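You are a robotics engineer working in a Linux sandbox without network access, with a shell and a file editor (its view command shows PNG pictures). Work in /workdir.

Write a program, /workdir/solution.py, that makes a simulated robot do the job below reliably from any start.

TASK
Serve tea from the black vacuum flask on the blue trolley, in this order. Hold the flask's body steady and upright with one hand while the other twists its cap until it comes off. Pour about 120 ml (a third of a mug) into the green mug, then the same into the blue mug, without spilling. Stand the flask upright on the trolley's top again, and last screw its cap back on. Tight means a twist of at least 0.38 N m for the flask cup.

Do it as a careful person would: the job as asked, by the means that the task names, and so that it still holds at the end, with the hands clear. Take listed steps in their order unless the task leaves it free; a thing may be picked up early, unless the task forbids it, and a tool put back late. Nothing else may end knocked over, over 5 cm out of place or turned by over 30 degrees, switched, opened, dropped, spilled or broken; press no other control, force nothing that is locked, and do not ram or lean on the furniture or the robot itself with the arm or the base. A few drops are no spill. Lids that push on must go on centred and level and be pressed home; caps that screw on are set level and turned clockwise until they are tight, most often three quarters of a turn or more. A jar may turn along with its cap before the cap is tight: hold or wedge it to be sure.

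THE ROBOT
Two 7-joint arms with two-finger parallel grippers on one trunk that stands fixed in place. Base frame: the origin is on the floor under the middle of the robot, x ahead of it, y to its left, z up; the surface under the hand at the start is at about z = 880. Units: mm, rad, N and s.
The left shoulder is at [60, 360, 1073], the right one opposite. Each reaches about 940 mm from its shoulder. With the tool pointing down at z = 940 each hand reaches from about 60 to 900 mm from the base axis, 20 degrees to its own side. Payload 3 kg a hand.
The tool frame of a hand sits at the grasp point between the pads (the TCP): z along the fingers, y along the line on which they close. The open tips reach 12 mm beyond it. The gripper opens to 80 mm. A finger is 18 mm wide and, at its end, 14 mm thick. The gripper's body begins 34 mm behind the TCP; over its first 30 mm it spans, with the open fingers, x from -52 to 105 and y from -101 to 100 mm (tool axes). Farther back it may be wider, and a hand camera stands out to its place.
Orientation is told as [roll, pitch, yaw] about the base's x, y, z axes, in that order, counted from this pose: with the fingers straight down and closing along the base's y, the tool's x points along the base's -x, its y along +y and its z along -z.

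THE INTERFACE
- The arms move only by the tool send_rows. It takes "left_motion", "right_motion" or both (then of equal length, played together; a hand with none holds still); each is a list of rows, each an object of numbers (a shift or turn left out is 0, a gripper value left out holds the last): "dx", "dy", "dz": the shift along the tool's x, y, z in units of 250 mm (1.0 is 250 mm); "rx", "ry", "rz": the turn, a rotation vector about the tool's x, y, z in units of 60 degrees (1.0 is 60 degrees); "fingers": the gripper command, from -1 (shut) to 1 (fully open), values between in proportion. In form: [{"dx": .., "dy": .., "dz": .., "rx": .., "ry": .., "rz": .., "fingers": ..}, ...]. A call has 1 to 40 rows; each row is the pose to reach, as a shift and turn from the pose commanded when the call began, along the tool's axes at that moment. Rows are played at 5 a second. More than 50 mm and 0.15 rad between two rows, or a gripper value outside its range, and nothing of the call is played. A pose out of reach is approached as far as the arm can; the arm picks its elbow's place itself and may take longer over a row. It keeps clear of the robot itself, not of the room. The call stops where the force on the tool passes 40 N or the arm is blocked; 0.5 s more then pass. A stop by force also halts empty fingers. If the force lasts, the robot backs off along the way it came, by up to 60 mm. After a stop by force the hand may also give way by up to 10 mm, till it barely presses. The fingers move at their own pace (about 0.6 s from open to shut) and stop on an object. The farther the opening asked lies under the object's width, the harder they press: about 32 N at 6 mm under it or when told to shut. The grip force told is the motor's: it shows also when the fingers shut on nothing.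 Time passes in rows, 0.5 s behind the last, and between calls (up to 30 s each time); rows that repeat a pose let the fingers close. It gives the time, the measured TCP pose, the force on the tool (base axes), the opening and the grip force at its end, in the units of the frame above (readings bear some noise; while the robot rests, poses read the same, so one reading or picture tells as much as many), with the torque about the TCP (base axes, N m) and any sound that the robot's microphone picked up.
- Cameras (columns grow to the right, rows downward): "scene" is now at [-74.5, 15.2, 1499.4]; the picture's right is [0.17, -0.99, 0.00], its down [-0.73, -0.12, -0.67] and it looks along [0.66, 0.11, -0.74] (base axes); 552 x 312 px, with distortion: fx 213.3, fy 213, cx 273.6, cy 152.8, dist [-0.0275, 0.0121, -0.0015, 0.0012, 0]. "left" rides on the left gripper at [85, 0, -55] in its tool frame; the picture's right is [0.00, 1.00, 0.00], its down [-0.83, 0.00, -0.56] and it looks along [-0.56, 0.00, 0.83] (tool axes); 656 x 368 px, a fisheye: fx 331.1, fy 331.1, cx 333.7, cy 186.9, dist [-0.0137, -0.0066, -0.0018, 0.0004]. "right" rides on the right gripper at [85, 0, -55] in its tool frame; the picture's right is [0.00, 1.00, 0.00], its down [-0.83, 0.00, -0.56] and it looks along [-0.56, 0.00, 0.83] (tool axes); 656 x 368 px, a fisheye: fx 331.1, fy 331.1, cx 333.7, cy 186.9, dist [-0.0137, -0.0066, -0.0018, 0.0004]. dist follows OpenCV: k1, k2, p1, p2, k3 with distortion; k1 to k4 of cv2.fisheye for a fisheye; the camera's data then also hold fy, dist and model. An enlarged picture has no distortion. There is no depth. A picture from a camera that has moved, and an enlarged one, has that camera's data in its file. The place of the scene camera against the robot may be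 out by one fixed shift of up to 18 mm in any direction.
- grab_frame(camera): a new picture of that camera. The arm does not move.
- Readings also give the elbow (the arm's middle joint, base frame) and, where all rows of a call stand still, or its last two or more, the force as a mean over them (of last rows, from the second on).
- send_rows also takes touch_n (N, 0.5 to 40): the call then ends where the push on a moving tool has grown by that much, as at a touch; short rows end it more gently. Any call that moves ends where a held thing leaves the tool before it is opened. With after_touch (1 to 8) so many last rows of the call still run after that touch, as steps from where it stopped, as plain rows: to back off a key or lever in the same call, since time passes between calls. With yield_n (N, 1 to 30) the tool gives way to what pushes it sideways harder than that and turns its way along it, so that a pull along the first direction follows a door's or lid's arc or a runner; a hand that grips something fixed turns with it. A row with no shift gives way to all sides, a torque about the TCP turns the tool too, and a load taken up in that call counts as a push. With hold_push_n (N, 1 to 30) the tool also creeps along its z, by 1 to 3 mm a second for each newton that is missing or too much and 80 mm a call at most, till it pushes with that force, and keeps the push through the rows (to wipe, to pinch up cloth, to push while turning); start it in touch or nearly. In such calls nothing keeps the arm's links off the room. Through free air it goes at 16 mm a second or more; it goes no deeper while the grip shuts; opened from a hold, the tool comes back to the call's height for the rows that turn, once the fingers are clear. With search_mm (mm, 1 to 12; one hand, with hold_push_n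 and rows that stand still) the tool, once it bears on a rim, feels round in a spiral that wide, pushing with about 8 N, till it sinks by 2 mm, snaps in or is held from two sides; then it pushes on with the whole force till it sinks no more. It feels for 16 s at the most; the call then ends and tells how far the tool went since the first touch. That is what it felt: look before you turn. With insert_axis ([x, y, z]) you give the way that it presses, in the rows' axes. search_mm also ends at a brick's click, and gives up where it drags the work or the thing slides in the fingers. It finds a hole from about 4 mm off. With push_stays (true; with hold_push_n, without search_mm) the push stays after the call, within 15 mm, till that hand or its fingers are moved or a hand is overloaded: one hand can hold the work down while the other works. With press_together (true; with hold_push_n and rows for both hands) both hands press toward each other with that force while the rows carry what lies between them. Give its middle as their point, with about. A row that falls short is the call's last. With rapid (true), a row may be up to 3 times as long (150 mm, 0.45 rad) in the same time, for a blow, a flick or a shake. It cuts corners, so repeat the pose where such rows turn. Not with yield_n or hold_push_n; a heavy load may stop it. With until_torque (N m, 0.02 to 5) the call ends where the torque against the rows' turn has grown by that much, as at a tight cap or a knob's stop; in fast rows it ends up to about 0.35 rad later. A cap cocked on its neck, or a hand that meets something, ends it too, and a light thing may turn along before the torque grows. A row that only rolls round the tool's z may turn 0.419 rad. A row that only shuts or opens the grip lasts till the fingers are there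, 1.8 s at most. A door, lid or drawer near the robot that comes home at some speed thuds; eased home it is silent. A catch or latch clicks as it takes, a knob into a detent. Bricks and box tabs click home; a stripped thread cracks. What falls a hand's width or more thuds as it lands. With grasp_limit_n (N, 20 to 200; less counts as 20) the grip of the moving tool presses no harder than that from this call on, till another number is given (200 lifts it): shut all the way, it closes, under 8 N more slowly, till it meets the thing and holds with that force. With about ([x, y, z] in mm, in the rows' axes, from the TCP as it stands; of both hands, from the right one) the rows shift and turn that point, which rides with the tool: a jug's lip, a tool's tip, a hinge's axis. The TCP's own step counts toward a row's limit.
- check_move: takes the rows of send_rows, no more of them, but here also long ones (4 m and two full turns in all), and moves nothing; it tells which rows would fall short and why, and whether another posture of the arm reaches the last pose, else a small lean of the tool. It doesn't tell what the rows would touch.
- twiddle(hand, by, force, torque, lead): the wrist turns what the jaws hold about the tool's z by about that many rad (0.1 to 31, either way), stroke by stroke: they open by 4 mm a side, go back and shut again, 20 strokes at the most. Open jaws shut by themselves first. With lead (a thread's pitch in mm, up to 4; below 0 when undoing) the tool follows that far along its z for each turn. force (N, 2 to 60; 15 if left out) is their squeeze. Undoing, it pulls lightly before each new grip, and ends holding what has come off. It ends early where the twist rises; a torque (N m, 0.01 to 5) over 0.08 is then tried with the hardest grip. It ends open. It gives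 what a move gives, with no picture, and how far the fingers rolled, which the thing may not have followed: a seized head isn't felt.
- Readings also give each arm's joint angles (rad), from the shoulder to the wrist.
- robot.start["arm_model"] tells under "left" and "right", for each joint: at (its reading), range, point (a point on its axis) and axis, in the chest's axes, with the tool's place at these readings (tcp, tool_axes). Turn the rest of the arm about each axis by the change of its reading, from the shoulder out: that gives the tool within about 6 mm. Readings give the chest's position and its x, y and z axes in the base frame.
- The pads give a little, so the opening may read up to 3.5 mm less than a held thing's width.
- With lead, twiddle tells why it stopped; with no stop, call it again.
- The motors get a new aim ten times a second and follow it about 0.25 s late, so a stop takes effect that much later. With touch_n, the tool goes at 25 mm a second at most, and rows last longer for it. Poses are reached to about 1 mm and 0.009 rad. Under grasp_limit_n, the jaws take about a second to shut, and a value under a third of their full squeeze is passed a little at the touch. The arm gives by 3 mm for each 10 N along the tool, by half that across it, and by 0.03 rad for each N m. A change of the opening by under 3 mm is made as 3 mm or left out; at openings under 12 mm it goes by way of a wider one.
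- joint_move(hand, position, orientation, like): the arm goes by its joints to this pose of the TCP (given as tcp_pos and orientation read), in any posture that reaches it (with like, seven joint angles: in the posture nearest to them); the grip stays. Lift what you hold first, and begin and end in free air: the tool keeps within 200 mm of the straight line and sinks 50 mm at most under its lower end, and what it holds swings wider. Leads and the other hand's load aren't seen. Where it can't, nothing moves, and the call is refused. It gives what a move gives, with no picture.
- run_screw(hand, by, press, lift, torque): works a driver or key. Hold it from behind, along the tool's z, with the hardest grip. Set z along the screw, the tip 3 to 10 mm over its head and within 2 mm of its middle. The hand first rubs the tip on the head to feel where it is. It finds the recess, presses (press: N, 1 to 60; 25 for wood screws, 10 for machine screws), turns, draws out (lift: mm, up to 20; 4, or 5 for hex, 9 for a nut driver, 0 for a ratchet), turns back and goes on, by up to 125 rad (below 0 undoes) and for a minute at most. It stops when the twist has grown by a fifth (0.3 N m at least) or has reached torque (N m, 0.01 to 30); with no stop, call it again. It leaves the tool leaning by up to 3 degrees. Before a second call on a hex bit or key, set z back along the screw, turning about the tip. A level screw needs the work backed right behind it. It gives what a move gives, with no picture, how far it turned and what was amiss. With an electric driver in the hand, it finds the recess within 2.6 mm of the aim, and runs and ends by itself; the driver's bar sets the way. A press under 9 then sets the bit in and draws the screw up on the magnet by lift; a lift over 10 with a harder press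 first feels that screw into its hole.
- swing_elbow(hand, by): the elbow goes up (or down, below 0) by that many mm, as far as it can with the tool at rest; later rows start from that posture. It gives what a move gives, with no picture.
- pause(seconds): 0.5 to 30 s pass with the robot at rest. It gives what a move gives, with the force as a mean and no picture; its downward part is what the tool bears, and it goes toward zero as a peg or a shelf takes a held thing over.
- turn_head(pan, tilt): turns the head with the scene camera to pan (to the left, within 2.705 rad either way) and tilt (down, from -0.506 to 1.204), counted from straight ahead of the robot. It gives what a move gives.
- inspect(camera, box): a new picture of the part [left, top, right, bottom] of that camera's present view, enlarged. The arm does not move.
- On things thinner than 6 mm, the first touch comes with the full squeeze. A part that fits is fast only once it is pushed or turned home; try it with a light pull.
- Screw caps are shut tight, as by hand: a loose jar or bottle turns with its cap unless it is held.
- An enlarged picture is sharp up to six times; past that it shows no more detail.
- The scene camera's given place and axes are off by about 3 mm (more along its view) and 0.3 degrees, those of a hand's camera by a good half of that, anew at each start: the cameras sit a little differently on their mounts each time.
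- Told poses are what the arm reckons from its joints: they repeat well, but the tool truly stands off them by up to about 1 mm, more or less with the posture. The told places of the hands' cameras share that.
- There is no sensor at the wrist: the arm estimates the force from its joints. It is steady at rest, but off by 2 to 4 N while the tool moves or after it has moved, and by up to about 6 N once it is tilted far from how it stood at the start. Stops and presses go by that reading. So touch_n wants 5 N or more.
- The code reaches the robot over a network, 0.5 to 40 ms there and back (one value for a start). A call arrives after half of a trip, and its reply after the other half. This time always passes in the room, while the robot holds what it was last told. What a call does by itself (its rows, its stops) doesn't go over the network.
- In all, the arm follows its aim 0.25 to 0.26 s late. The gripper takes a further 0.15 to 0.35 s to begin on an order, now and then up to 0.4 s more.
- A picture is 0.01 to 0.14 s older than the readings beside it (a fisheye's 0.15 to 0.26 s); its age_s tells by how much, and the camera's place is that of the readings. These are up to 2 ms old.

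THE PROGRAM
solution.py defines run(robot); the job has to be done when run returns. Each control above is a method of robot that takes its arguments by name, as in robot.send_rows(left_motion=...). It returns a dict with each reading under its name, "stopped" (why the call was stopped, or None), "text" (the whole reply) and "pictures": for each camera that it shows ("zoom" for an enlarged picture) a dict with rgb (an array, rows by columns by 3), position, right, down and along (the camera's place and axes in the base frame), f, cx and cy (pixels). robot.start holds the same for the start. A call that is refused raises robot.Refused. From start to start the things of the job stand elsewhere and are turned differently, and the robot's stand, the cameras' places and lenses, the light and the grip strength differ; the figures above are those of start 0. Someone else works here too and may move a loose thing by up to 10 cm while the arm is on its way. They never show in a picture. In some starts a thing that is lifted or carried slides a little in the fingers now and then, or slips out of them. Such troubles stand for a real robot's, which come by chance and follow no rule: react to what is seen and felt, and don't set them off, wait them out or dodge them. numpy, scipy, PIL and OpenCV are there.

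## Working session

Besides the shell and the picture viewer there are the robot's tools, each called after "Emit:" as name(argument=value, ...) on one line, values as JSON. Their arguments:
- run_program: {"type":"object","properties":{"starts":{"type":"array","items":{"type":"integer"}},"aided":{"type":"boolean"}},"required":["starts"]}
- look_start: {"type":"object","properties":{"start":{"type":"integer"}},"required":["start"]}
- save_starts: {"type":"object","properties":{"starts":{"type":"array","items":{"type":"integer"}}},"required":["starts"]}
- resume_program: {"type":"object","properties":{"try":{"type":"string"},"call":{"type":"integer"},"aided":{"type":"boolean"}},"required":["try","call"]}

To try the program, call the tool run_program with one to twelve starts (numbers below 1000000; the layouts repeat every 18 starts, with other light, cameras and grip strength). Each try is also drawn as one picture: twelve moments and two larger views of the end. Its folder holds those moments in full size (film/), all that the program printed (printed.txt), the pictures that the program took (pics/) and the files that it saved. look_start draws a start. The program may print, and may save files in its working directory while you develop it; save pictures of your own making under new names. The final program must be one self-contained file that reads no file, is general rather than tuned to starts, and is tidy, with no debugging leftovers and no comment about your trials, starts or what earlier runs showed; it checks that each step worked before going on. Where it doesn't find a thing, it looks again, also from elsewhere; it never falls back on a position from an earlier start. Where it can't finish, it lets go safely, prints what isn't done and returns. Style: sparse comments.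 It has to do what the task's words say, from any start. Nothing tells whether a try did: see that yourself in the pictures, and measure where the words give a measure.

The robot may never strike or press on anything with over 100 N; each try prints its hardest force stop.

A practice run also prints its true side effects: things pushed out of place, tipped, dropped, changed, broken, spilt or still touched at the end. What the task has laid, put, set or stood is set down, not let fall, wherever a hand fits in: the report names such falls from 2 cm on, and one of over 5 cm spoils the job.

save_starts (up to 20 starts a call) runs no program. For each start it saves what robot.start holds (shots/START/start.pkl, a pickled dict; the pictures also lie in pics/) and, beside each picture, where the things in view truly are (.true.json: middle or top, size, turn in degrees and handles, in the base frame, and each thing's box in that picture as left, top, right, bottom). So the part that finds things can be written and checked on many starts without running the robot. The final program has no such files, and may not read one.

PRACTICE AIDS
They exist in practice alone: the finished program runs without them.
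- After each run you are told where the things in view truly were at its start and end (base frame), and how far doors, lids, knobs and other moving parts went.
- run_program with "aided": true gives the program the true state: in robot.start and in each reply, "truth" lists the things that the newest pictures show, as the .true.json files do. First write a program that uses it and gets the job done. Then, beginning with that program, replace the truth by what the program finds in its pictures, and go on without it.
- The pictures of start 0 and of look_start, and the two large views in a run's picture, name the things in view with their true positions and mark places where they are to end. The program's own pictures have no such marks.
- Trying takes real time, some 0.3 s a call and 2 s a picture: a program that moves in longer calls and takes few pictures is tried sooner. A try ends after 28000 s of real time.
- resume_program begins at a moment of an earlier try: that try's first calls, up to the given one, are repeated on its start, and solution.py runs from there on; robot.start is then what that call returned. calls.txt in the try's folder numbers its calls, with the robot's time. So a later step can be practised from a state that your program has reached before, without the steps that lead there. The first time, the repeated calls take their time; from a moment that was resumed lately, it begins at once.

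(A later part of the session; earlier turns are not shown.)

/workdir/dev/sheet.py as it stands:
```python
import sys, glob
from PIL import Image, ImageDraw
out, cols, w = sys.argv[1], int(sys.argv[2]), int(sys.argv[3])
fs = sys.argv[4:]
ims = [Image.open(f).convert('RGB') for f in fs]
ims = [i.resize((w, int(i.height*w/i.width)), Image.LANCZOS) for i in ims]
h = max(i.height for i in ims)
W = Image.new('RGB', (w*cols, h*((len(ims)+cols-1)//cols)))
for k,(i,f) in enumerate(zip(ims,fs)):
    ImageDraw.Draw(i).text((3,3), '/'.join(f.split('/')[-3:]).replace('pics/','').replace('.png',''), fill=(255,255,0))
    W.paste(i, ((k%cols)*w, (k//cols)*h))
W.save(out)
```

Emit:
run_program(starts=[0,1,2,3,5,7,8,10,11,12,14,17], aided=true)

```text
start 0: the program ran to its end; ended at 335 s after 193 calls; force stops 0; side effects: none; picture: runs/047_start0/film.png
truly, at the start (base frame, mm): vacuum flask middle [475.0, -66.0, 1002.0], turned -3.0 degrees; enamel mug middle [492.0, 143.0, 923.0], turned -106.0 degrees; enamel mug middle [735.0, 83.0, 923.0], turned 1.0 degrees; hoist trolley top top [650.0, -20.0, 883.0], turned 90.0 degrees; flask cup middle [475.0, -66.0, 1102.0], turned -3.0 degrees
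truly, at the end (base frame, mm): vacuum flask middle [442.0, -167.0, 1002.0], turned -14.0 degrees; enamel mug middle [492.0, 143.0, 923.0], turned -106.0 degrees; enamel mug middle [735.0, 83.0, 923.0], turned 1.0 degrees; hoist trolley top top [650.0, -20.0, 883.0], turned 90.0 degrees; flask cup middle [442.0, -167.0, 1102.0], turned 18.0 degrees
mode right side
drop at [575.35 -97.48] 90.0
Cap: turned 363 degrees, up to 0.86 N m

start 1: the program ran to its end; ended at 246 s after 128 calls; force stops 0; side effects: none; picture: runs/047_start1/film.png
truly, at the start (base frame, mm): vacuum flask middle [463.0, -77.0, 1002.0], turned 34.0 degrees; enamel mug middle [386.0, 125.0, 923.0], turned -122.0 degrees; enamel mug middle [610.0, 123.0, 923.0], turned -64.0 degrees; hoist trolley top top [600.0, -20.0, 883.0], turned 90.0 degrees; flask cup middle [463.0, -77.0, 1102.0], turned 34.0 degrees
truly, at the end (base frame, mm): vacuum flask middle [390.0, -169.0, 1002.0], turned 30.0 degrees; enamel mug middle [386.0, 125.0, 923.0], turned -122.0 degrees; enamel mug middle [610.0, 123.0, 923.0], turned -64.0 degrees; hoist trolley top top [600.0, -20.0, 883.0], turned 90.0 degrees
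mode beside neck
close_flask Unfinished the cap was not found or could not be gripped

start 2: the program ran to its end; ended at 286 s after 207 calls; force stops 0; side effects: none; picture: runs/047_start2/film.png
truly, at the start (base frame, mm): vacuum flask middle [377.0, -89.0, 1002.0], turned -31.0 degrees; enamel mug middle [547.0, 7.0, 923.0], turned 28.0 degrees; enamel mug middle [512.0, -194.0, 923.0], turned -78.0 degrees; hoist trolley top top [550.0, -70.0, 883.0], turned 90.0 degrees; flask cup middle [377.0, -89.0, 1102.0], turned -31.0 degrees
truly, at the end (base frame, mm): vacuum flask middle [342.0, -219.0, 1002.0], turned -32.0 degrees; enamel mug middle [547.0, 7.0, 923.0], turned 28.0 degrees; enamel mug middle [512.0, -194.0, 923.0], turned -78.0 degrees; hoist trolley top top [550.0, -70.0, 883.0], turned 90.0 degrees; flask cup middle [342.0, -219.0, 1102.0], turned 102.0 degrees
mode beside neck
Cap: turned 347 degrees, up to 0.60 N m

start 3: the program ran to its end; ended at 173 s after 126 calls; force stops 0; side effects: none; picture: runs/047_start3/film.png
truly, at the start (base frame, mm): vacuum flask middle [480.0, -142.0, 1002.0], turned -141.0 degrees; enamel mug middle [394.0, 139.0, 923.0], turned -175.0 degrees; enamel mug middle [773.0, 71.0, 923.0], turned -28.0 degrees; hoist trolley top top [650.0, 30.0, 883.0], turned 90.0 degrees; flask cup middle [480.0, -142.0, 1102.0], turned -141.0 degrees
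truly, at the end (base frame, mm): vacuum flask middle [441.0, -119.0, 1002.0], turned -142.0 degrees; enamel mug middle [394.0, 139.0, 923.0], turned -175.0 degrees; enamel mug middle [773.0, 71.0, 923.0], turned -28.0 degrees; hoist trolley top top [650.0, 30.0, 883.0], turned 90.0 degrees; flask cup middle [651.0, 131.0, 919.0], turned -180.0 degrees
mode near mug
drop at [650.08 158.28] 90.0
close_flask Unfinished the cap was not found or could not be gripped

start 5: the program ran to its end; ended at 409 s after 234 calls; force stops 0; side effects: none; picture: runs/047_start5/film.png
truly, at the start (base frame, mm): vacuum flask middle [396.0, -183.0, 1002.0], turned 63.0 degrees; enamel mug middle [510.0, 123.0, 923.0], turned 42.0 degrees; enamel mug middle [746.0, -16.0, 923.0], turned 139.0 degrees; hoist trolley top top [650.0, -20.0, 883.0], turned 90.0 degrees; flask cup middle [396.0, -183.0, 1102.0], turned 63.0 degrees
truly, at the end (base frame, mm): vacuum flask middle [396.0, -183.0, 1002.0], turned 62.0 degrees; enamel mug middle [510.0, 123.0, 923.0], turned 42.0 degrees; enamel mug middle [811.0, -11.0, 923.0], turned 138.0 degrees; hoist trolley top top [650.0, -20.0, 883.0], turned 90.0 degrees; flask cup middle [396.0, -183.0, 1102.0], turned 44.0 degrees
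mode near mug
drop at [642.74 -75.4 ] 180.0
Cap: turned 350 degrees, up to 0.62 N m

start 7: the program ran to its end; ended at 408 s after 331 calls; force stops 0; side effects: none; picture: runs/047_start7/film.png
truly, at the start (base frame, mm): vacuum flask middle [623.0, -39.0, 1002.0], turned -144.0 degrees; enamel mug middle [476.0, 17.0, 923.0], turned -94.0 degrees; enamel mug middle [723.0, 133.0, 923.0], turned -40.0 degrees; hoist trolley top top [600.0, -20.0, 883.0], turned 90.0 degrees; flask cup middle [623.0, -39.0, 1102.0], turned -144.0 degrees
truly, at the end (base frame, mm): vacuum flask middle [390.0, -165.0, 1002.0], turned -143.0 degrees; enamel mug middle [476.0, 17.0, 923.0], turned -94.0 degrees; enamel mug middle [723.0, 133.0, 923.0], turned -40.0 degrees; hoist trolley top top [600.0, -20.0, 883.0], turned 90.0 degrees; flask cup middle [390.0, -165.0, 1102.0], turned -57.0 degrees
mode near mug
drop at [550.87 132.43] 45.0
Cap: turned 352 degrees, up to 0.65 N m

start 8: the program ran to its end; ended at 383 s after 241 calls; force stops 0; side effects: none; picture: runs/047_start8/film.png
truly, at the start (base frame, mm): vacuum flask middle [435.0, -159.0, 1002.0], turned 123.0 degrees; enamel mug middle [520.0, -25.0, 923.0], turned -91.0 degrees; enamel mug middle [411.0, 124.0, 923.0], turned -94.0 degrees; hoist trolley top top [600.0, -20.0, 883.0], turned 90.0 degrees; flask cup middle [435.0, -159.0, 1102.0], turned 123.0 degrees
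truly, at the end (base frame, mm): vacuum flask middle [434.0, -159.0, 1002.0], turned 125.0 degrees; enamel mug middle [520.0, -25.0, 923.0], turned -91.0 degrees; enamel mug middle [411.0, 124.0, 923.0], turned -94.0 degrees; hoist trolley top top [600.0, -20.0, 883.0], turned 90.0 degrees; flask cup middle [434.0, -159.0, 1102.0], turned 30.0 degrees
mode near mug
drop at [573.79 102.1 ] 105.00000000000001
Cap: turned 352 degrees, up to 0.58 N m

start 10: the program ran to its end; ended at 196 s after 172 calls; force stops 0; side effects: none; picture: runs/047_start10/film.png
truly, at the start (base frame, mm): vacuum flask middle [538.0, -221.0, 1002.0], turned 152.0 degrees; enamel mug middle [555.0, 77.0, 923.0], turned 3.0 degrees; enamel mug middle [699.0, -56.0, 923.0], turned -10.0 degrees; hoist trolley top top [600.0, -70.0, 883.0], turned 90.0 degrees; flask cup middle [538.0, -221.0, 1102.0], turned 152.0 degrees
truly, at the end (base frame, mm): vacuum flask middle [390.0, -217.0, 1002.0], turned 152.0 degrees; enamel mug middle [555.0, 77.0, 923.0], turned 3.0 degrees; enamel mug middle [699.0, -56.0, 923.0], turned -10.0 degrees; hoist trolley top top [600.0, -70.0, 883.0], turned 90.0 degrees; flask cup middle [495.0, 14.0, 914.0], turned 146.0 degrees
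mode beside neck
close_flask Unfinished the cap was not found or could not be gripped

start 11: the program ran to its end; ended at 242 s after 163 calls; force stops 0; side effects: none; picture: runs/047_start11/film.png
truly, at the start (base frame, mm): vacuum flask middle [337.0, -176.0, 1002.0], turned -72.0 degrees; enamel mug middle [425.0, 61.0, 923.0], turned 167.0 degrees; enamel mug middle [582.0, 163.0, 923.0], turned 11.0 degrees; hoist trolley top top [600.0, 30.0, 883.0], turned 90.0 degrees; flask cup middle [337.0, -176.0, 1102.0], turned -72.0 degrees
truly, at the end (base frame, mm): vacuum flask middle [390.0, -121.0, 1002.0], turned -102.0 degrees; enamel mug middle [425.0, 62.0, 923.0], turned 167.0 degrees; enamel mug middle [582.0, 164.0, 923.0], turned 11.0 degrees; hoist trolley top top [600.0, 30.0, 883.0], turned 90.0 degrees; flask cup middle [568.0, 82.0, 919.0], turned 86.0 degrees
mode beside neck
close_flask Unfinished the cap was not found or could not be gripped

start 12: the program ran to its end; ended at 209 s after 128 calls; force stops 0; side effects: none; picture: runs/047_start12/film.png
truly, at the start (base frame, mm): vacuum flask middle [501.0, -172.0, 1002.0], turned -107.0 degrees; enamel mug middle [552.0, 89.0, 923.0], turned 79.0 degrees; enamel mug middle [876.0, 93.0, 923.0], turned -148.0 degrees; hoist trolley top top [650.0, -20.0, 883.0], turned 90.0 degrees; flask cup middle [501.0, -172.0, 1102.0], turned -107.0 degrees
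truly, at the end (base frame, mm): vacuum flask middle [501.0, -172.0, 1002.0], turned -107.0 degrees; enamel mug middle [552.0, 89.0, 923.0], turned 79.0 degrees; enamel mug middle [876.0, 93.0, 923.0], turned -148.0 degrees; hoist trolley top top [650.0, -20.0, 883.0], turned 90.0 degrees; flask cup middle [501.0, -172.0, 1102.0], turned 0.0 degrees
mode beside neck
Cap: turned 342 degrees, up to 0.58 N m

start 14: the program ran to its end; ended at 449 s after 330 calls; force stops 0; side effects: none; picture: runs/047_start14/film.png
truly, at the start (base frame, mm): vacuum flask middle [504.0, -115.0, 1002.0], turned 167.0 degrees; enamel mug middle [492.0, 97.0, 923.0], turned 152.0 degrees; enamel mug middle [706.0, -55.0, 923.0], turned -4.0 degrees; hoist trolley top top [600.0, -70.0, 883.0], turned 90.0 degrees; flask cup middle [504.0, -115.0, 1102.0], turned 167.0 degrees
truly, at the end (base frame, mm): vacuum flask middle [388.0, -219.0, 1002.0], turned 167.0 degrees; enamel mug middle [492.0, 97.0, 923.0], turned 152.0 degrees; enamel mug middle [706.0, -55.0, 923.0], turned -4.0 degrees; hoist trolley top top [600.0, -70.0, 883.0], turned 90.0 degrees; flask cup middle [388.0, -219.0, 1102.0], turned -21.0 degrees
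mode right side
drop at [382.33 -52.75] 135.0
Cap: turned 347 degrees, up to 0.66 N m

start 17: the program ran to its end; ended at 354 s after 235 calls; force stops 0; side effects: none; picture: runs/047_start17/film.png
truly, at the start (base frame, mm): vacuum flask middle [481.0, -98.0, 1002.0], turned 144.0 degrees; enamel mug middle [481.0, 76.0, 923.0], turned 57.0 degrees; enamel mug middle [799.0, 168.0, 923.0], turned -82.0 degrees; hoist trolley top top [600.0, 30.0, 883.0], turned 90.0 degrees; flask cup middle [481.0, -98.0, 1102.0], turned 144.0 degrees
truly, at the end (base frame, mm): vacuum flask middle [390.0, -115.0, 1002.0], turned 141.0 degrees; enamel mug middle [481.0, 76.0, 923.0], turned 57.0 degrees; enamel mug middle [799.0, 168.0, 923.0], turned -82.0 degrees; hoist trolley top top [600.0, 30.0, 883.0], turned 90.0 degrees; flask cup middle [390.0, -115.0, 1102.0], turned 138.0 degrees
mode beside neck
Cap: turned 363 degrees, up to 0.82 N m
```

```bash
cd /workdir; ls; ls dev | head -150; cat dev/build.sh; wc -l dev/src/*
```

```text
dev
pics
runs
shots
solution.py
start0
build.sh
capdata.pkl
capf.py
dbg.py
e1.py
e10.py
e11.py
e12.py
e13.py
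e14.py
e15.py
e16.py
e17.py
e18.py
e19.py
e2.py
e20.py
e21.py
e22.py
e23.py
e3.py
e4.py
e5.py
e6.py
e7.py
e8.py
e9.py
ed.py
final_v5.py
final_v6.py
final_v7.py
final_v8.py
h.py
kin.py
lg.py
mk.sh
mot.py
o.png
p1.py
p2.py
p3.py
p4.py
p5.py
p6.py
p7.py
p8.py
p9.py
plan.py
profiles.pkl
r1.py
r2.py
r3.py
r4.py
rel.py
see.py
see2.py
seq.py
sheet.py
src
src_v1
src_v2
src_v3
src_v4
src_v5
src_v6
src_v6a
src_v7
src_v8
sum.py
t1.py
t10.py
t100.py
t11.py
t12.py
t13.py
t14.py
t15.py
t16.py
t17.py
t18.py
t19.py
t2.py
t20.py
t21.py
t22.py
t23.py
t24.py
t25.py
t26.py
t27.py
t28.py
t29.py
t3.py
t30.py
t31.py
t32.py
t33.py
t34.py
t35.py
t36.py
t37.py
t38.py
t39.py
t4.py
t40.py
t41.py
t42.py
t43.py
t5.py
t50.py
t51.py
t52.py
t53.py
t54.py
t55.py
t56.py
t6.py
t60.py
t61.py
t62.py
t63.py
t64.py
t65.py
t66.py
t67.py
t68.py
t7.py
t70.py
t71.py
t72.py
t73.py
t74.py
t75.py
t76.py
t77.py
t78.py
t8.py
t80.py
t81.py
t82.py
t83.py
t84.py
t85.py
t86.py
t87.py
t88.py
t89.py
t9.py
t90.py
t91.py
#!/bin/sh
cd /workdir/dev/src
if [ "$1" = dev ]; then cat a_*.py b_*.py c_*.py d_*.py z_*.py > ../../solution.py; else cat a_*.py b_*.py c_*.py d_*.py > ../../solution.py; fi
cd /workdir; python3 -m pyflakes solution.py 2>/dev/null; python3 -c "import ast; ast.parse(open('solution.py').read())"; wc -l solution.py; awk 'length > 120 {print FILENAME": "FNR" "length}' dev/src/[a-d]_*.py
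  124 dev/src/a_geo.py
  344 dev/src/b_vis.py
  374 dev/src/c_plan.py
  832 dev/src/d_job.py
   93 dev/src/z_spy.py
 1767 total
```

```bash
cd /workdir; for s in 1 3 10 11; do echo "=== $s"; ls runs/047_start$s; sed -n '/RECOVERY/,$p' runs/047_start$s/dev.txt | cut -c1-220 | head -60; cat runs/047_start$s/printed.txt | tail -8; done
```

```text
=== 1
calls.txt
dev.txt
film
film.png
log.pkl
pics
printed.txt
solution.py
======== RECOVERY
#74 t=111.6 > fetch_cap
#74 t=111.6 > find_cap
   #79 t=117.3 mugs_in = {blue: [603.53 138.81 964.32], green: [395.7  139.97 964.32]}
   #80 t=117.3 cap_in = ([830.   -41.8  921.12], [ 0.99 -0.09  0.05])
      guess [834.   -39.   921.12] [0.65] scores [0.37 0.36 0.65 0.66 0.67 0.64]
   #80 t=117.3 find_cap = True
#80 t=117.3 > grip_for_cap
#80 t=117.3 > note_handles
   #82 t=121.1 mugs_in = {blue: [603.53 138.82 964.32], green: [395.74 139.98 964.32]}
   #82 t=121.1 handle_in = [ 0.41 -0.91]
   #82 t=121.1 handle_in = [-0.5  -0.87]
#82 t=121.1 > grip_for_cap
#82 t=121.1 > make_room
   #84 t=122.8 flask_in_hand = ([0.   0.33 5.19], [-1.  0. -0.])
   #84 t=122.8 plan_stand = None
   #84 t=122.8 plan_stand = None
   #84 t=122.8 plan_stand = ([ 390.   -168.    885.12], az 90 bank 0)
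#84 t=122.8 > stand_flask
   #86 t=153.9 mugs_in = {blue: [603.66 138.81 964.32], green: [396.02 140.05 964.32]}
   #87 t=153.9 cap_in = ([830.   -41.8  921.12], [ 0.99 -0.09  0.05])
      guess [830.   -41.8  921.12] [] scores [0.37 0.37 0.63 0.65 0.68 0.67]
   #88 t=153.9 plan_stand = None
   #88 t=153.9 plan_stand = None
   #88 t=153.9 plan_stand = ([ 390.   -168.    885.12], az 90 bank 0)
#88 t=153.9 > carry
   #102 t=192.5 carry = True
   #104 t=193.5 mugs_in = {blue: [603.64 138.86 964.32], green: [395.61 139.97 964.32]}
   #105 t=193.5 cap_in = ([829.4  -41.2  921.12], [ 1.   -0.06  0.05])
      guess [830.   -41.8  921.12] [] scores [0.34 0.36 0.64 0.64 0.69 0.66]
#105 t=193.5 > put_down
      #108 send_rows t=197.3 STOP stopped in row 6 (right hand): the force on the tool changed by as much as was asked; the commanded pose now lies on the
      #109 send_rows t=198.2 STOP stopped in row 2 (right hand): the force on the tool changed by as much as was asked; the commanded pose now lies on the
#110 t=199.5 > close_on_flask
      #114 t=203.2 HELD vacuum flask [ 3.2  -0.49  4.8 ] tilt 0 at [ 390. -169. 1002.] open 72.5 force 43.0
   #114 t=203.2 close_on_flask = True
   #114 t=203.2 make_room = True
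#114 t=203.2 > find_cap
   #117 t=204.9 mugs_in = {blue: [603.62 138.85 964.32], green: [395.93 140.02 964.32]}
   #118 t=204.9 cap_in = ([830.   -41.4  921.12], [ 0.99 -0.09  0.05])
      guess [829.4  -41.2  921.12] [] scores [0.36 0.35 0.64 0.64 0.66 0.63]
   #118 t=204.9 find_cap = True
#118 t=204.9 > grip_for_cap
#118 t=204.9 > note_handles
   #120 t=207.4 mugs_in = {blue: [603.66 138.81 964.32], green: [396.01 140.03 964.32]}
   #120 t=207.4 handle_in = [ 0.41 -0.91]
   #120 t=207.4 handle_in = [-0.5  -0.87]
#120 t=207.4 > grip_for_cap
#120 t=207.4 > make_room
   #122 t=208.4 plan_stand = None
   #122 t=208.4 plan_stand = None
   #122 t=208.4 plan_stand = ([ 390.   -168.    885.12], az 90 bank 0)
   #122 t=208.4 make_room = False
#122 ! fetch_cap Unfinished('the cap was not found or could not be gripped')
#122 t=208.4 > clear_left
#123 t=239.1 > clear_right
mode beside neck
close_flask Unfinished the cap was not found or could not be gripped
=== 3
calls.txt
dev.txt
film
film.png
log.pkl
pics
printed.txt
solution.py
======== RECOVERY
#78 t=121.6 > fetch_cap
#78 t=121.6 > find_cap
   #83 t=126.4 mugs_in = {blue: [758.19  80.77 963.86], green: [410.82 142.38 963.86]}
   #84 t=126.4 cap_in = ([652.   131.2  920.66], [-0.   -1.   -0.05])
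      guess [650.   137.   920.66] [0.6] scores [0.41 0.33 0.49 0.56 0.47 0.63]
   #84 t=126.4 find_cap = True
#84 t=126.4 > grip_for_cap
#84 t=126.4 > note_handles
   #86 t=130.3 mugs_in = {blue: [758.32  80.8  963.86], green: [411.08 142.27 963.86]}
   #86 t=130.3 handle_in = [ 0. -0.]
   #86 t=130.3 handle_in = [-1.   -0.05]
#86 t=130.3 > grip_for_cap
#86 t=130.3 > make_room
   #88 t=131.2 flask_in_hand = ([ 0.   -0.31  4.81], [-1.   -0.01 -0.01])
   #88 t=131.2 plan_stand = None
   #88 t=131.2 plan_stand = None
   #88 t=131.2 plan_stand = ([ 441.   -117.    884.66], az 90 bank 0)
#88 t=131.2 > stand_flask
   #90 t=136.2 mugs_in = {blue: [758.63  80.87 963.86], green: [411.13 142.5  963.86]}
   #91 t=136.2 cap_in = ([652.   130.8  920.66], [ 0.03 -1.   -0.05])
      guess [652.   131.2  920.66] [] scores [0.42 0.39 0.53 0.56 0.48 0.63]
   #92 t=136.2 plan_stand = None
   #92 t=136.2 plan_stand = None
   #92 t=136.2 plan_stand = ([ 441.   -117.    884.66], az 90 bank 0)
#92 t=136.2 > carry
   #100 t=145.5 carry = True
   #102 t=146.5 mugs_in = {blue: [758.68  80.95 963.86], green: [411.23 142.57 963.86]}
   #103 t=146.5 cap_in = ([652.6  131.   920.66], [-0.   -1.   -0.05])
      guess [652.   130.8  920.66] [] scores [0.38 0.32 0.52 0.55 0.51 0.63]
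#103 t=146.5 > put_down
      #106 send_rows t=150.4 STOP stopped in row 6 (right hand): the force on the tool changed by as much as was asked; the commanded pose now lies on the
      #107 send_rows t=151.5 STOP stopped in row 2 (right hand): the force on the tool changed by as much as was asked; the commanded pose now lies on the
#108 t=152.6 > close_on_flask
      #112 t=156.3 HELD vacuum flask [ 2.5  -0.26  5.8 ] tilt 0 at [ 441. -119. 1002.] open 71.0 force 37.3
   #112 t=156.3 close_on_flask = True
   #112 t=156.3 make_room = True
#112 t=156.3 > find_cap
   #115 t=158.0 mugs_in = {blue: [758.73  81.02 963.86], green: [411.2  142.58 963.86]}
   #116 t=158.0 cap_in = ([652.6  131.4  920.66], [-0.03 -1.   -0.05])
      guess [652.6  131.   920.66] [] scores [0.4  0.35 0.51 0.58 0.47 0.61]
   #116 t=158.0 find_cap = True
#116 t=158.0 > grip_for_cap
#116 t=158.0 > note_handles
   #118 t=160.6 mugs_in = {blue: [758.8   81.12 963.86], green: [411.21 142.49 963.86]}
   #118 t=160.6 handle_in = [ 0. -0.]
   #118 t=160.6 handle_in = [-1.   -0.05]
#118 t=160.6 > grip_for_cap
#118 t=160.6 > make_room
   #120 t=161.5 plan_stand = None
   #120 t=161.5 plan_stand = None
   #120 t=161.5 plan_stand = ([ 441.   -117.    884.66], az 90 bank 0)
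   #120 t=161.5 make_room = False
#120 ! fetch_cap Unfinished('the cap was not found or could not be gripped')
#120 t=161.5 > clear_left
#121 t=165.5 > clear_right
mode near mug
drop at [650.08 158.28] 90.0
close_flask Unfinished the cap was not found or could not be gripped
=== 10
calls.txt
dev.txt
film
film.png
log.pkl
pics
printed.txt
solution.py
======== RECOVERY
#96 t=122.5 > fetch_cap
#96 t=122.5 > find_cap
   #101 t=128.2 mugs_in = {green: [539.46  78.72 963.83], blue: [681.28 -50.7  963.83]}
   #102 t=128.2 cap_in = ([492.     5.6  920.63], [-0.86  0.5   0.05])
      guess [489.    18.   920.63] [0.62] scores [0.44 0.41 0.38 0.5  0.47 0.52]
   #102 t=128.2 find_cap = True
#102 t=128.2 > grip_for_cap
#102 t=128.2 > note_handles
   #104 t=132.3 mugs_in = {green: [539.43  78.75 963.83], blue: [681.23 -50.54 963.83]}
   #104 t=132.3 handle_in = [1.   0.05]
   #104 t=132.3 handle_in = [ 0.99 -0.16]
#104 t=132.3 > grip_for_cap
#104 t=132.3 > make_room
   #106 t=133.2 plan_stand = None
   #106 t=133.2 plan_stand = None
   #106 t=133.2 plan_stand = ([ 390.   -216.    884.63], az 90 bank 0)
#106 t=133.2 > stand_flask
   #108 t=137.6 mugs_in = {green: [539.83  79.17 963.83], blue: [681.31 -50.4  963.83]}
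   #109 t=137.6 cap_in = ([487.     9.2  920.63], [-0.82  0.58  0.05])
      guess [492.     5.6  920.63] [] scores [0.45 0.5  0.4  0.47 0.43 0.5 ]
   #110 t=137.6 plan_stand = None
   #110 t=137.6 plan_stand = None
   #110 t=137.6 plan_stand = ([ 390.   -216.    884.63], az 90 bank 0)
#110 t=137.6 > carry
   #124 t=149.8 carry = True
   #126 t=150.8 mugs_in = {green: [539.91  79.14 963.83], blue: [681.3  -50.41 963.83]}
   #127 t=150.8 cap_in = ([496.4   16.4  916.13], [-0. -0. -1.])
      guess [487.     9.2  920.63] [] scores [0.46 0.53 0.38 0.46 0.4  0.51]
   #129 t=153.1 mugs_in = {green: [539.8   79.14 963.83], blue: [681.19 -50.41 963.83]}
   #130 t=153.1 cap_in = ([488.6    8.   920.63], [-0.82  0.58  0.05])
      guess [496.4   16.4  920.63] [] scores [0.45 0.51 0.4  0.48 0.45 0.53]
   #131 t=153.1 plan_stand = None
   #131 t=153.1 plan_stand = None
   #131 t=153.1 plan_stand = ([ 390.   -216.    884.63], az 90 bank 0)
#131 t=153.1 > carry
   #135 t=159.8 carry = True
   #137 t=160.8 mugs_in = {green: [539.89  79.18 963.83], blue: [681.31 -50.42 963.83]}
   #138 t=160.8 cap_in = ([496.4   16.6  916.13], [-0. -0. -1.])
      guess [488.6    8.   920.63] [] scores [0.44 0.54 0.44 0.5  0.44 0.51]
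   #140 t=163.0 mugs_in = {green: [539.8   79.14 963.83], blue: [681.18 -50.41 963.83]}
   #141 t=163.0 cap_in = ([492.2    5.6  920.63], [-0.83  0.55  0.05])
      guess [496.4   16.6  920.63] [] scores [0.43 0.52 0.4  0.48 0.47 0.53]
   #142 t=163.0 plan_stand = None
   #142 t=163.0 plan_stand = None
   #142 t=163.0 plan_stand = ([ 390.   -216.    884.63], az 90 bank 0)
#142 t=163.0 > carry
   #146 t=170.1 carry = True
   #148 t=171.1 mugs_in = {green: [539.94  79.21 963.83], blue: [681.32 -50.24 963.83]}
   #149 t=171.1 cap_in = ([487.2    9.6  920.63], [-0.83  0.55  0.05])
      guess [492.2    5.6  920.63] [] scores [0.46 0.43 0.44 0.48 0.46 0.53]
#149 t=171.1 > put_down
      #152 send_rows t=175.0 STOP stopped in row 6 (right hand): the force on the tool changed by as much as was asked; the commanded pose now lies on the
      #153 send_rows t=176.0 STOP stopped in row 2 (right hand): the force on the tool changed by as much as was asked; the commanded pose now lies on the
#154 t=177.1 > close_on_flask
      #158 t=180.3 HELD vacuum flask [2.22 0.21 6.19] tilt 0 at [ 390. -217. 1002.] open 72.7 force 36.2
   #158 t=180.3 close_on_flask = True
   #158 t=180.3 make_room = True
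#158 t=180.3 > find_cap
   #161 t=182.0 mugs_in = {green: [539.86  79.23 963.83], blue: [681.22 -50.32 963.83]}
mode beside neck
close_flask Unfinished the cap was not found or could not be gripped
=== 11
calls.txt
dev.txt
film
film.png
log.pkl
pics
printed.txt
solution.py
======== RECOVERY
#75 t=124.1 > fetch_cap
#75 t=124.1 > find_cap
   #80 t=131.2 mugs_in = {blue: [566.81 162.45 964.69], green: [441.    61.08 964.69]}
   #81 t=131.2 cap_in = None
      guess [564.    89.   921.49] [0.53] scores [0.36 0.3  0.4  0.35 0.42 0.32]
   #82 t=131.2 cap_in = None
      guess [434.   -66.   921.49] [0.34] scores [0.14 0.15 0.17 0.15 0.18 0.15]
   #83 t=131.2 cap_in = None
      guess [554.    49.   921.49] [0.34] scores [0.3  0.2  0.38 0.37 0.39 0.26]
   #83 t=131.2 plan_view = (-1.92, ([ 647.61  162.55 1295.98], az 70 bank 0))
   #87 t=141.8 cap_in = None
      guess [569.    79.   921.49] [0.48] scores [0.36 0.32 0.41 0.44 0.42 0.41]
   #88 t=141.8 cap_in = ([ 347.6  -164.6   921.49], [ 0.58  0.82 -0.05])
      guess [ 359.   -136.    921.49] [0.37] scores [0.33 0.43 0.48 0.34 0.45 0.36]
   #89 t=141.8 cap_in = None
      guess [624.    89.   916.99] [0.29] scores [0.2  0.24 0.18 0.19 0.19 0.24]
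   #90 t=150.0 plan_view = (-1.40, ([ 574.32  168.97 1295.98], az 100 bank 0))
   #94 t=152.2 cap_in = None
      guess [569.    79.   921.49] [0.5] scores [0.31 0.24 0.39 0.4  0.38 0.33]
   #95 t=152.2 cap_in = None
      guess [ 349.   -126.    921.49] [0.33] scores [0.23 0.3  0.39 0.35 0.33 0.36]
   #96 t=152.2 cap_in = None
      guess [414.   -76.   916.99] [0.3] scores [0.21 0.2  0.19 0.22 0.21 0.23]
   #97 t=160.3 plan_view = (-0.87, ([ 507.64  137.87 1295.98], az 130 bank -0))
   #101 t=163.3 cap_in = ([569.6   83.6  921.49], [-1.    0.06 -0.05])
      guess [569.    89.   921.49] [0.53] scores [0.31 0.35 0.5  0.51 0.55 0.47]
   #102 t=167.6 find_cap = True
#102 t=167.6 > grip_for_cap
#102 t=167.6 > note_handles
   #104 t=168.6 mugs_in = {blue: [566.73 162.63 964.69], green: [440.91  61.42 964.69]}
   #104 t=168.6 handle_in = [0.98 0.21]
   #104 t=168.6 handle_in = [-0.97  0.26]
#104 t=168.6 > grip_for_cap
#104 t=168.6 > make_room
   #106 t=169.5 flask_in_hand = ([0.   0.34 5.19], [-1.    0.01 -0.  ])
   #106 t=169.5 plan_stand = None
   #106 t=169.5 plan_stand = None
   #106 t=169.5 plan_stand = ([ 390.   -120.    885.49], az 90 bank 0)
#106 t=169.5 > stand_flask
   #108 t=175.8 mugs_in = {blue: [566.88 162.64 964.69], green: [440.98  61.35 964.69]}
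   #109 t=175.8 cap_in = None
      guess [569.6   83.6  921.49] [] scores [0.31 0.25 0.37 0.36 0.43 0.33]
   #110 t=175.8 cap_in = None
      guess [564.    94.   921.49] [0.52] scores [0.32 0.28 0.38 0.32 0.42 0.37]
   #111 t=175.8 cap_in = ([571.    82.   921.49], [ 1.   -0.03  0.05])
      guess [569.    54.   921.49] [0.33] scores [0.34 0.24 0.38 0.35 0.5  0.24]
   #112 t=175.8 plan_stand = None
   #112 t=175.8 plan_stand = None
   #112 t=175.8 plan_stand = ([ 390.   -120.    885.49], az 90 bank 0)
#112 t=175.8 > carry
   #126 t=194.9 carry = True
   #128 t=195.9 mugs_in = {blue: [566.81 162.82 964.69], green: [441.05  61.34 964.69]}
   #129 t=195.9 cap_in = None
      guess [571.    82.   921.49] [] scores [0.32 0.27 0.38 0.33 0.42 0.34]
   #130 t=195.9 cap_in = None
      guess [564.    84.   921.49] [0.52] scores [0.34 0.28 0.4  0.4  0.43 0.37]
   #131 t=195.9 cap_in = None
      guess [474.   -71.   921.49] [0.29] scores [0.19 0.2  0.19 0.18 0.17 0.21]
   #132 t=195.9 cap_in = None
mode beside neck
close_flask Unfinished the cap was not found or could not be gripped
```

```bash
cd /workdir; ls runs/047_start3/film; python3 dev/sheet.py dev/o.png 2 800 $(for s in 1 3 10 11; do ls runs/047_start$s/film/11_*.png | head -1; done)
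```

```text
00_0s.png
01_8s.png
02_23s.png
03_34s.png
04_47s.png
05_64s.png
06_83s.png
07_102s.png
08_122s.png
09_136s.png
10_161s.png
11_173s.png
```

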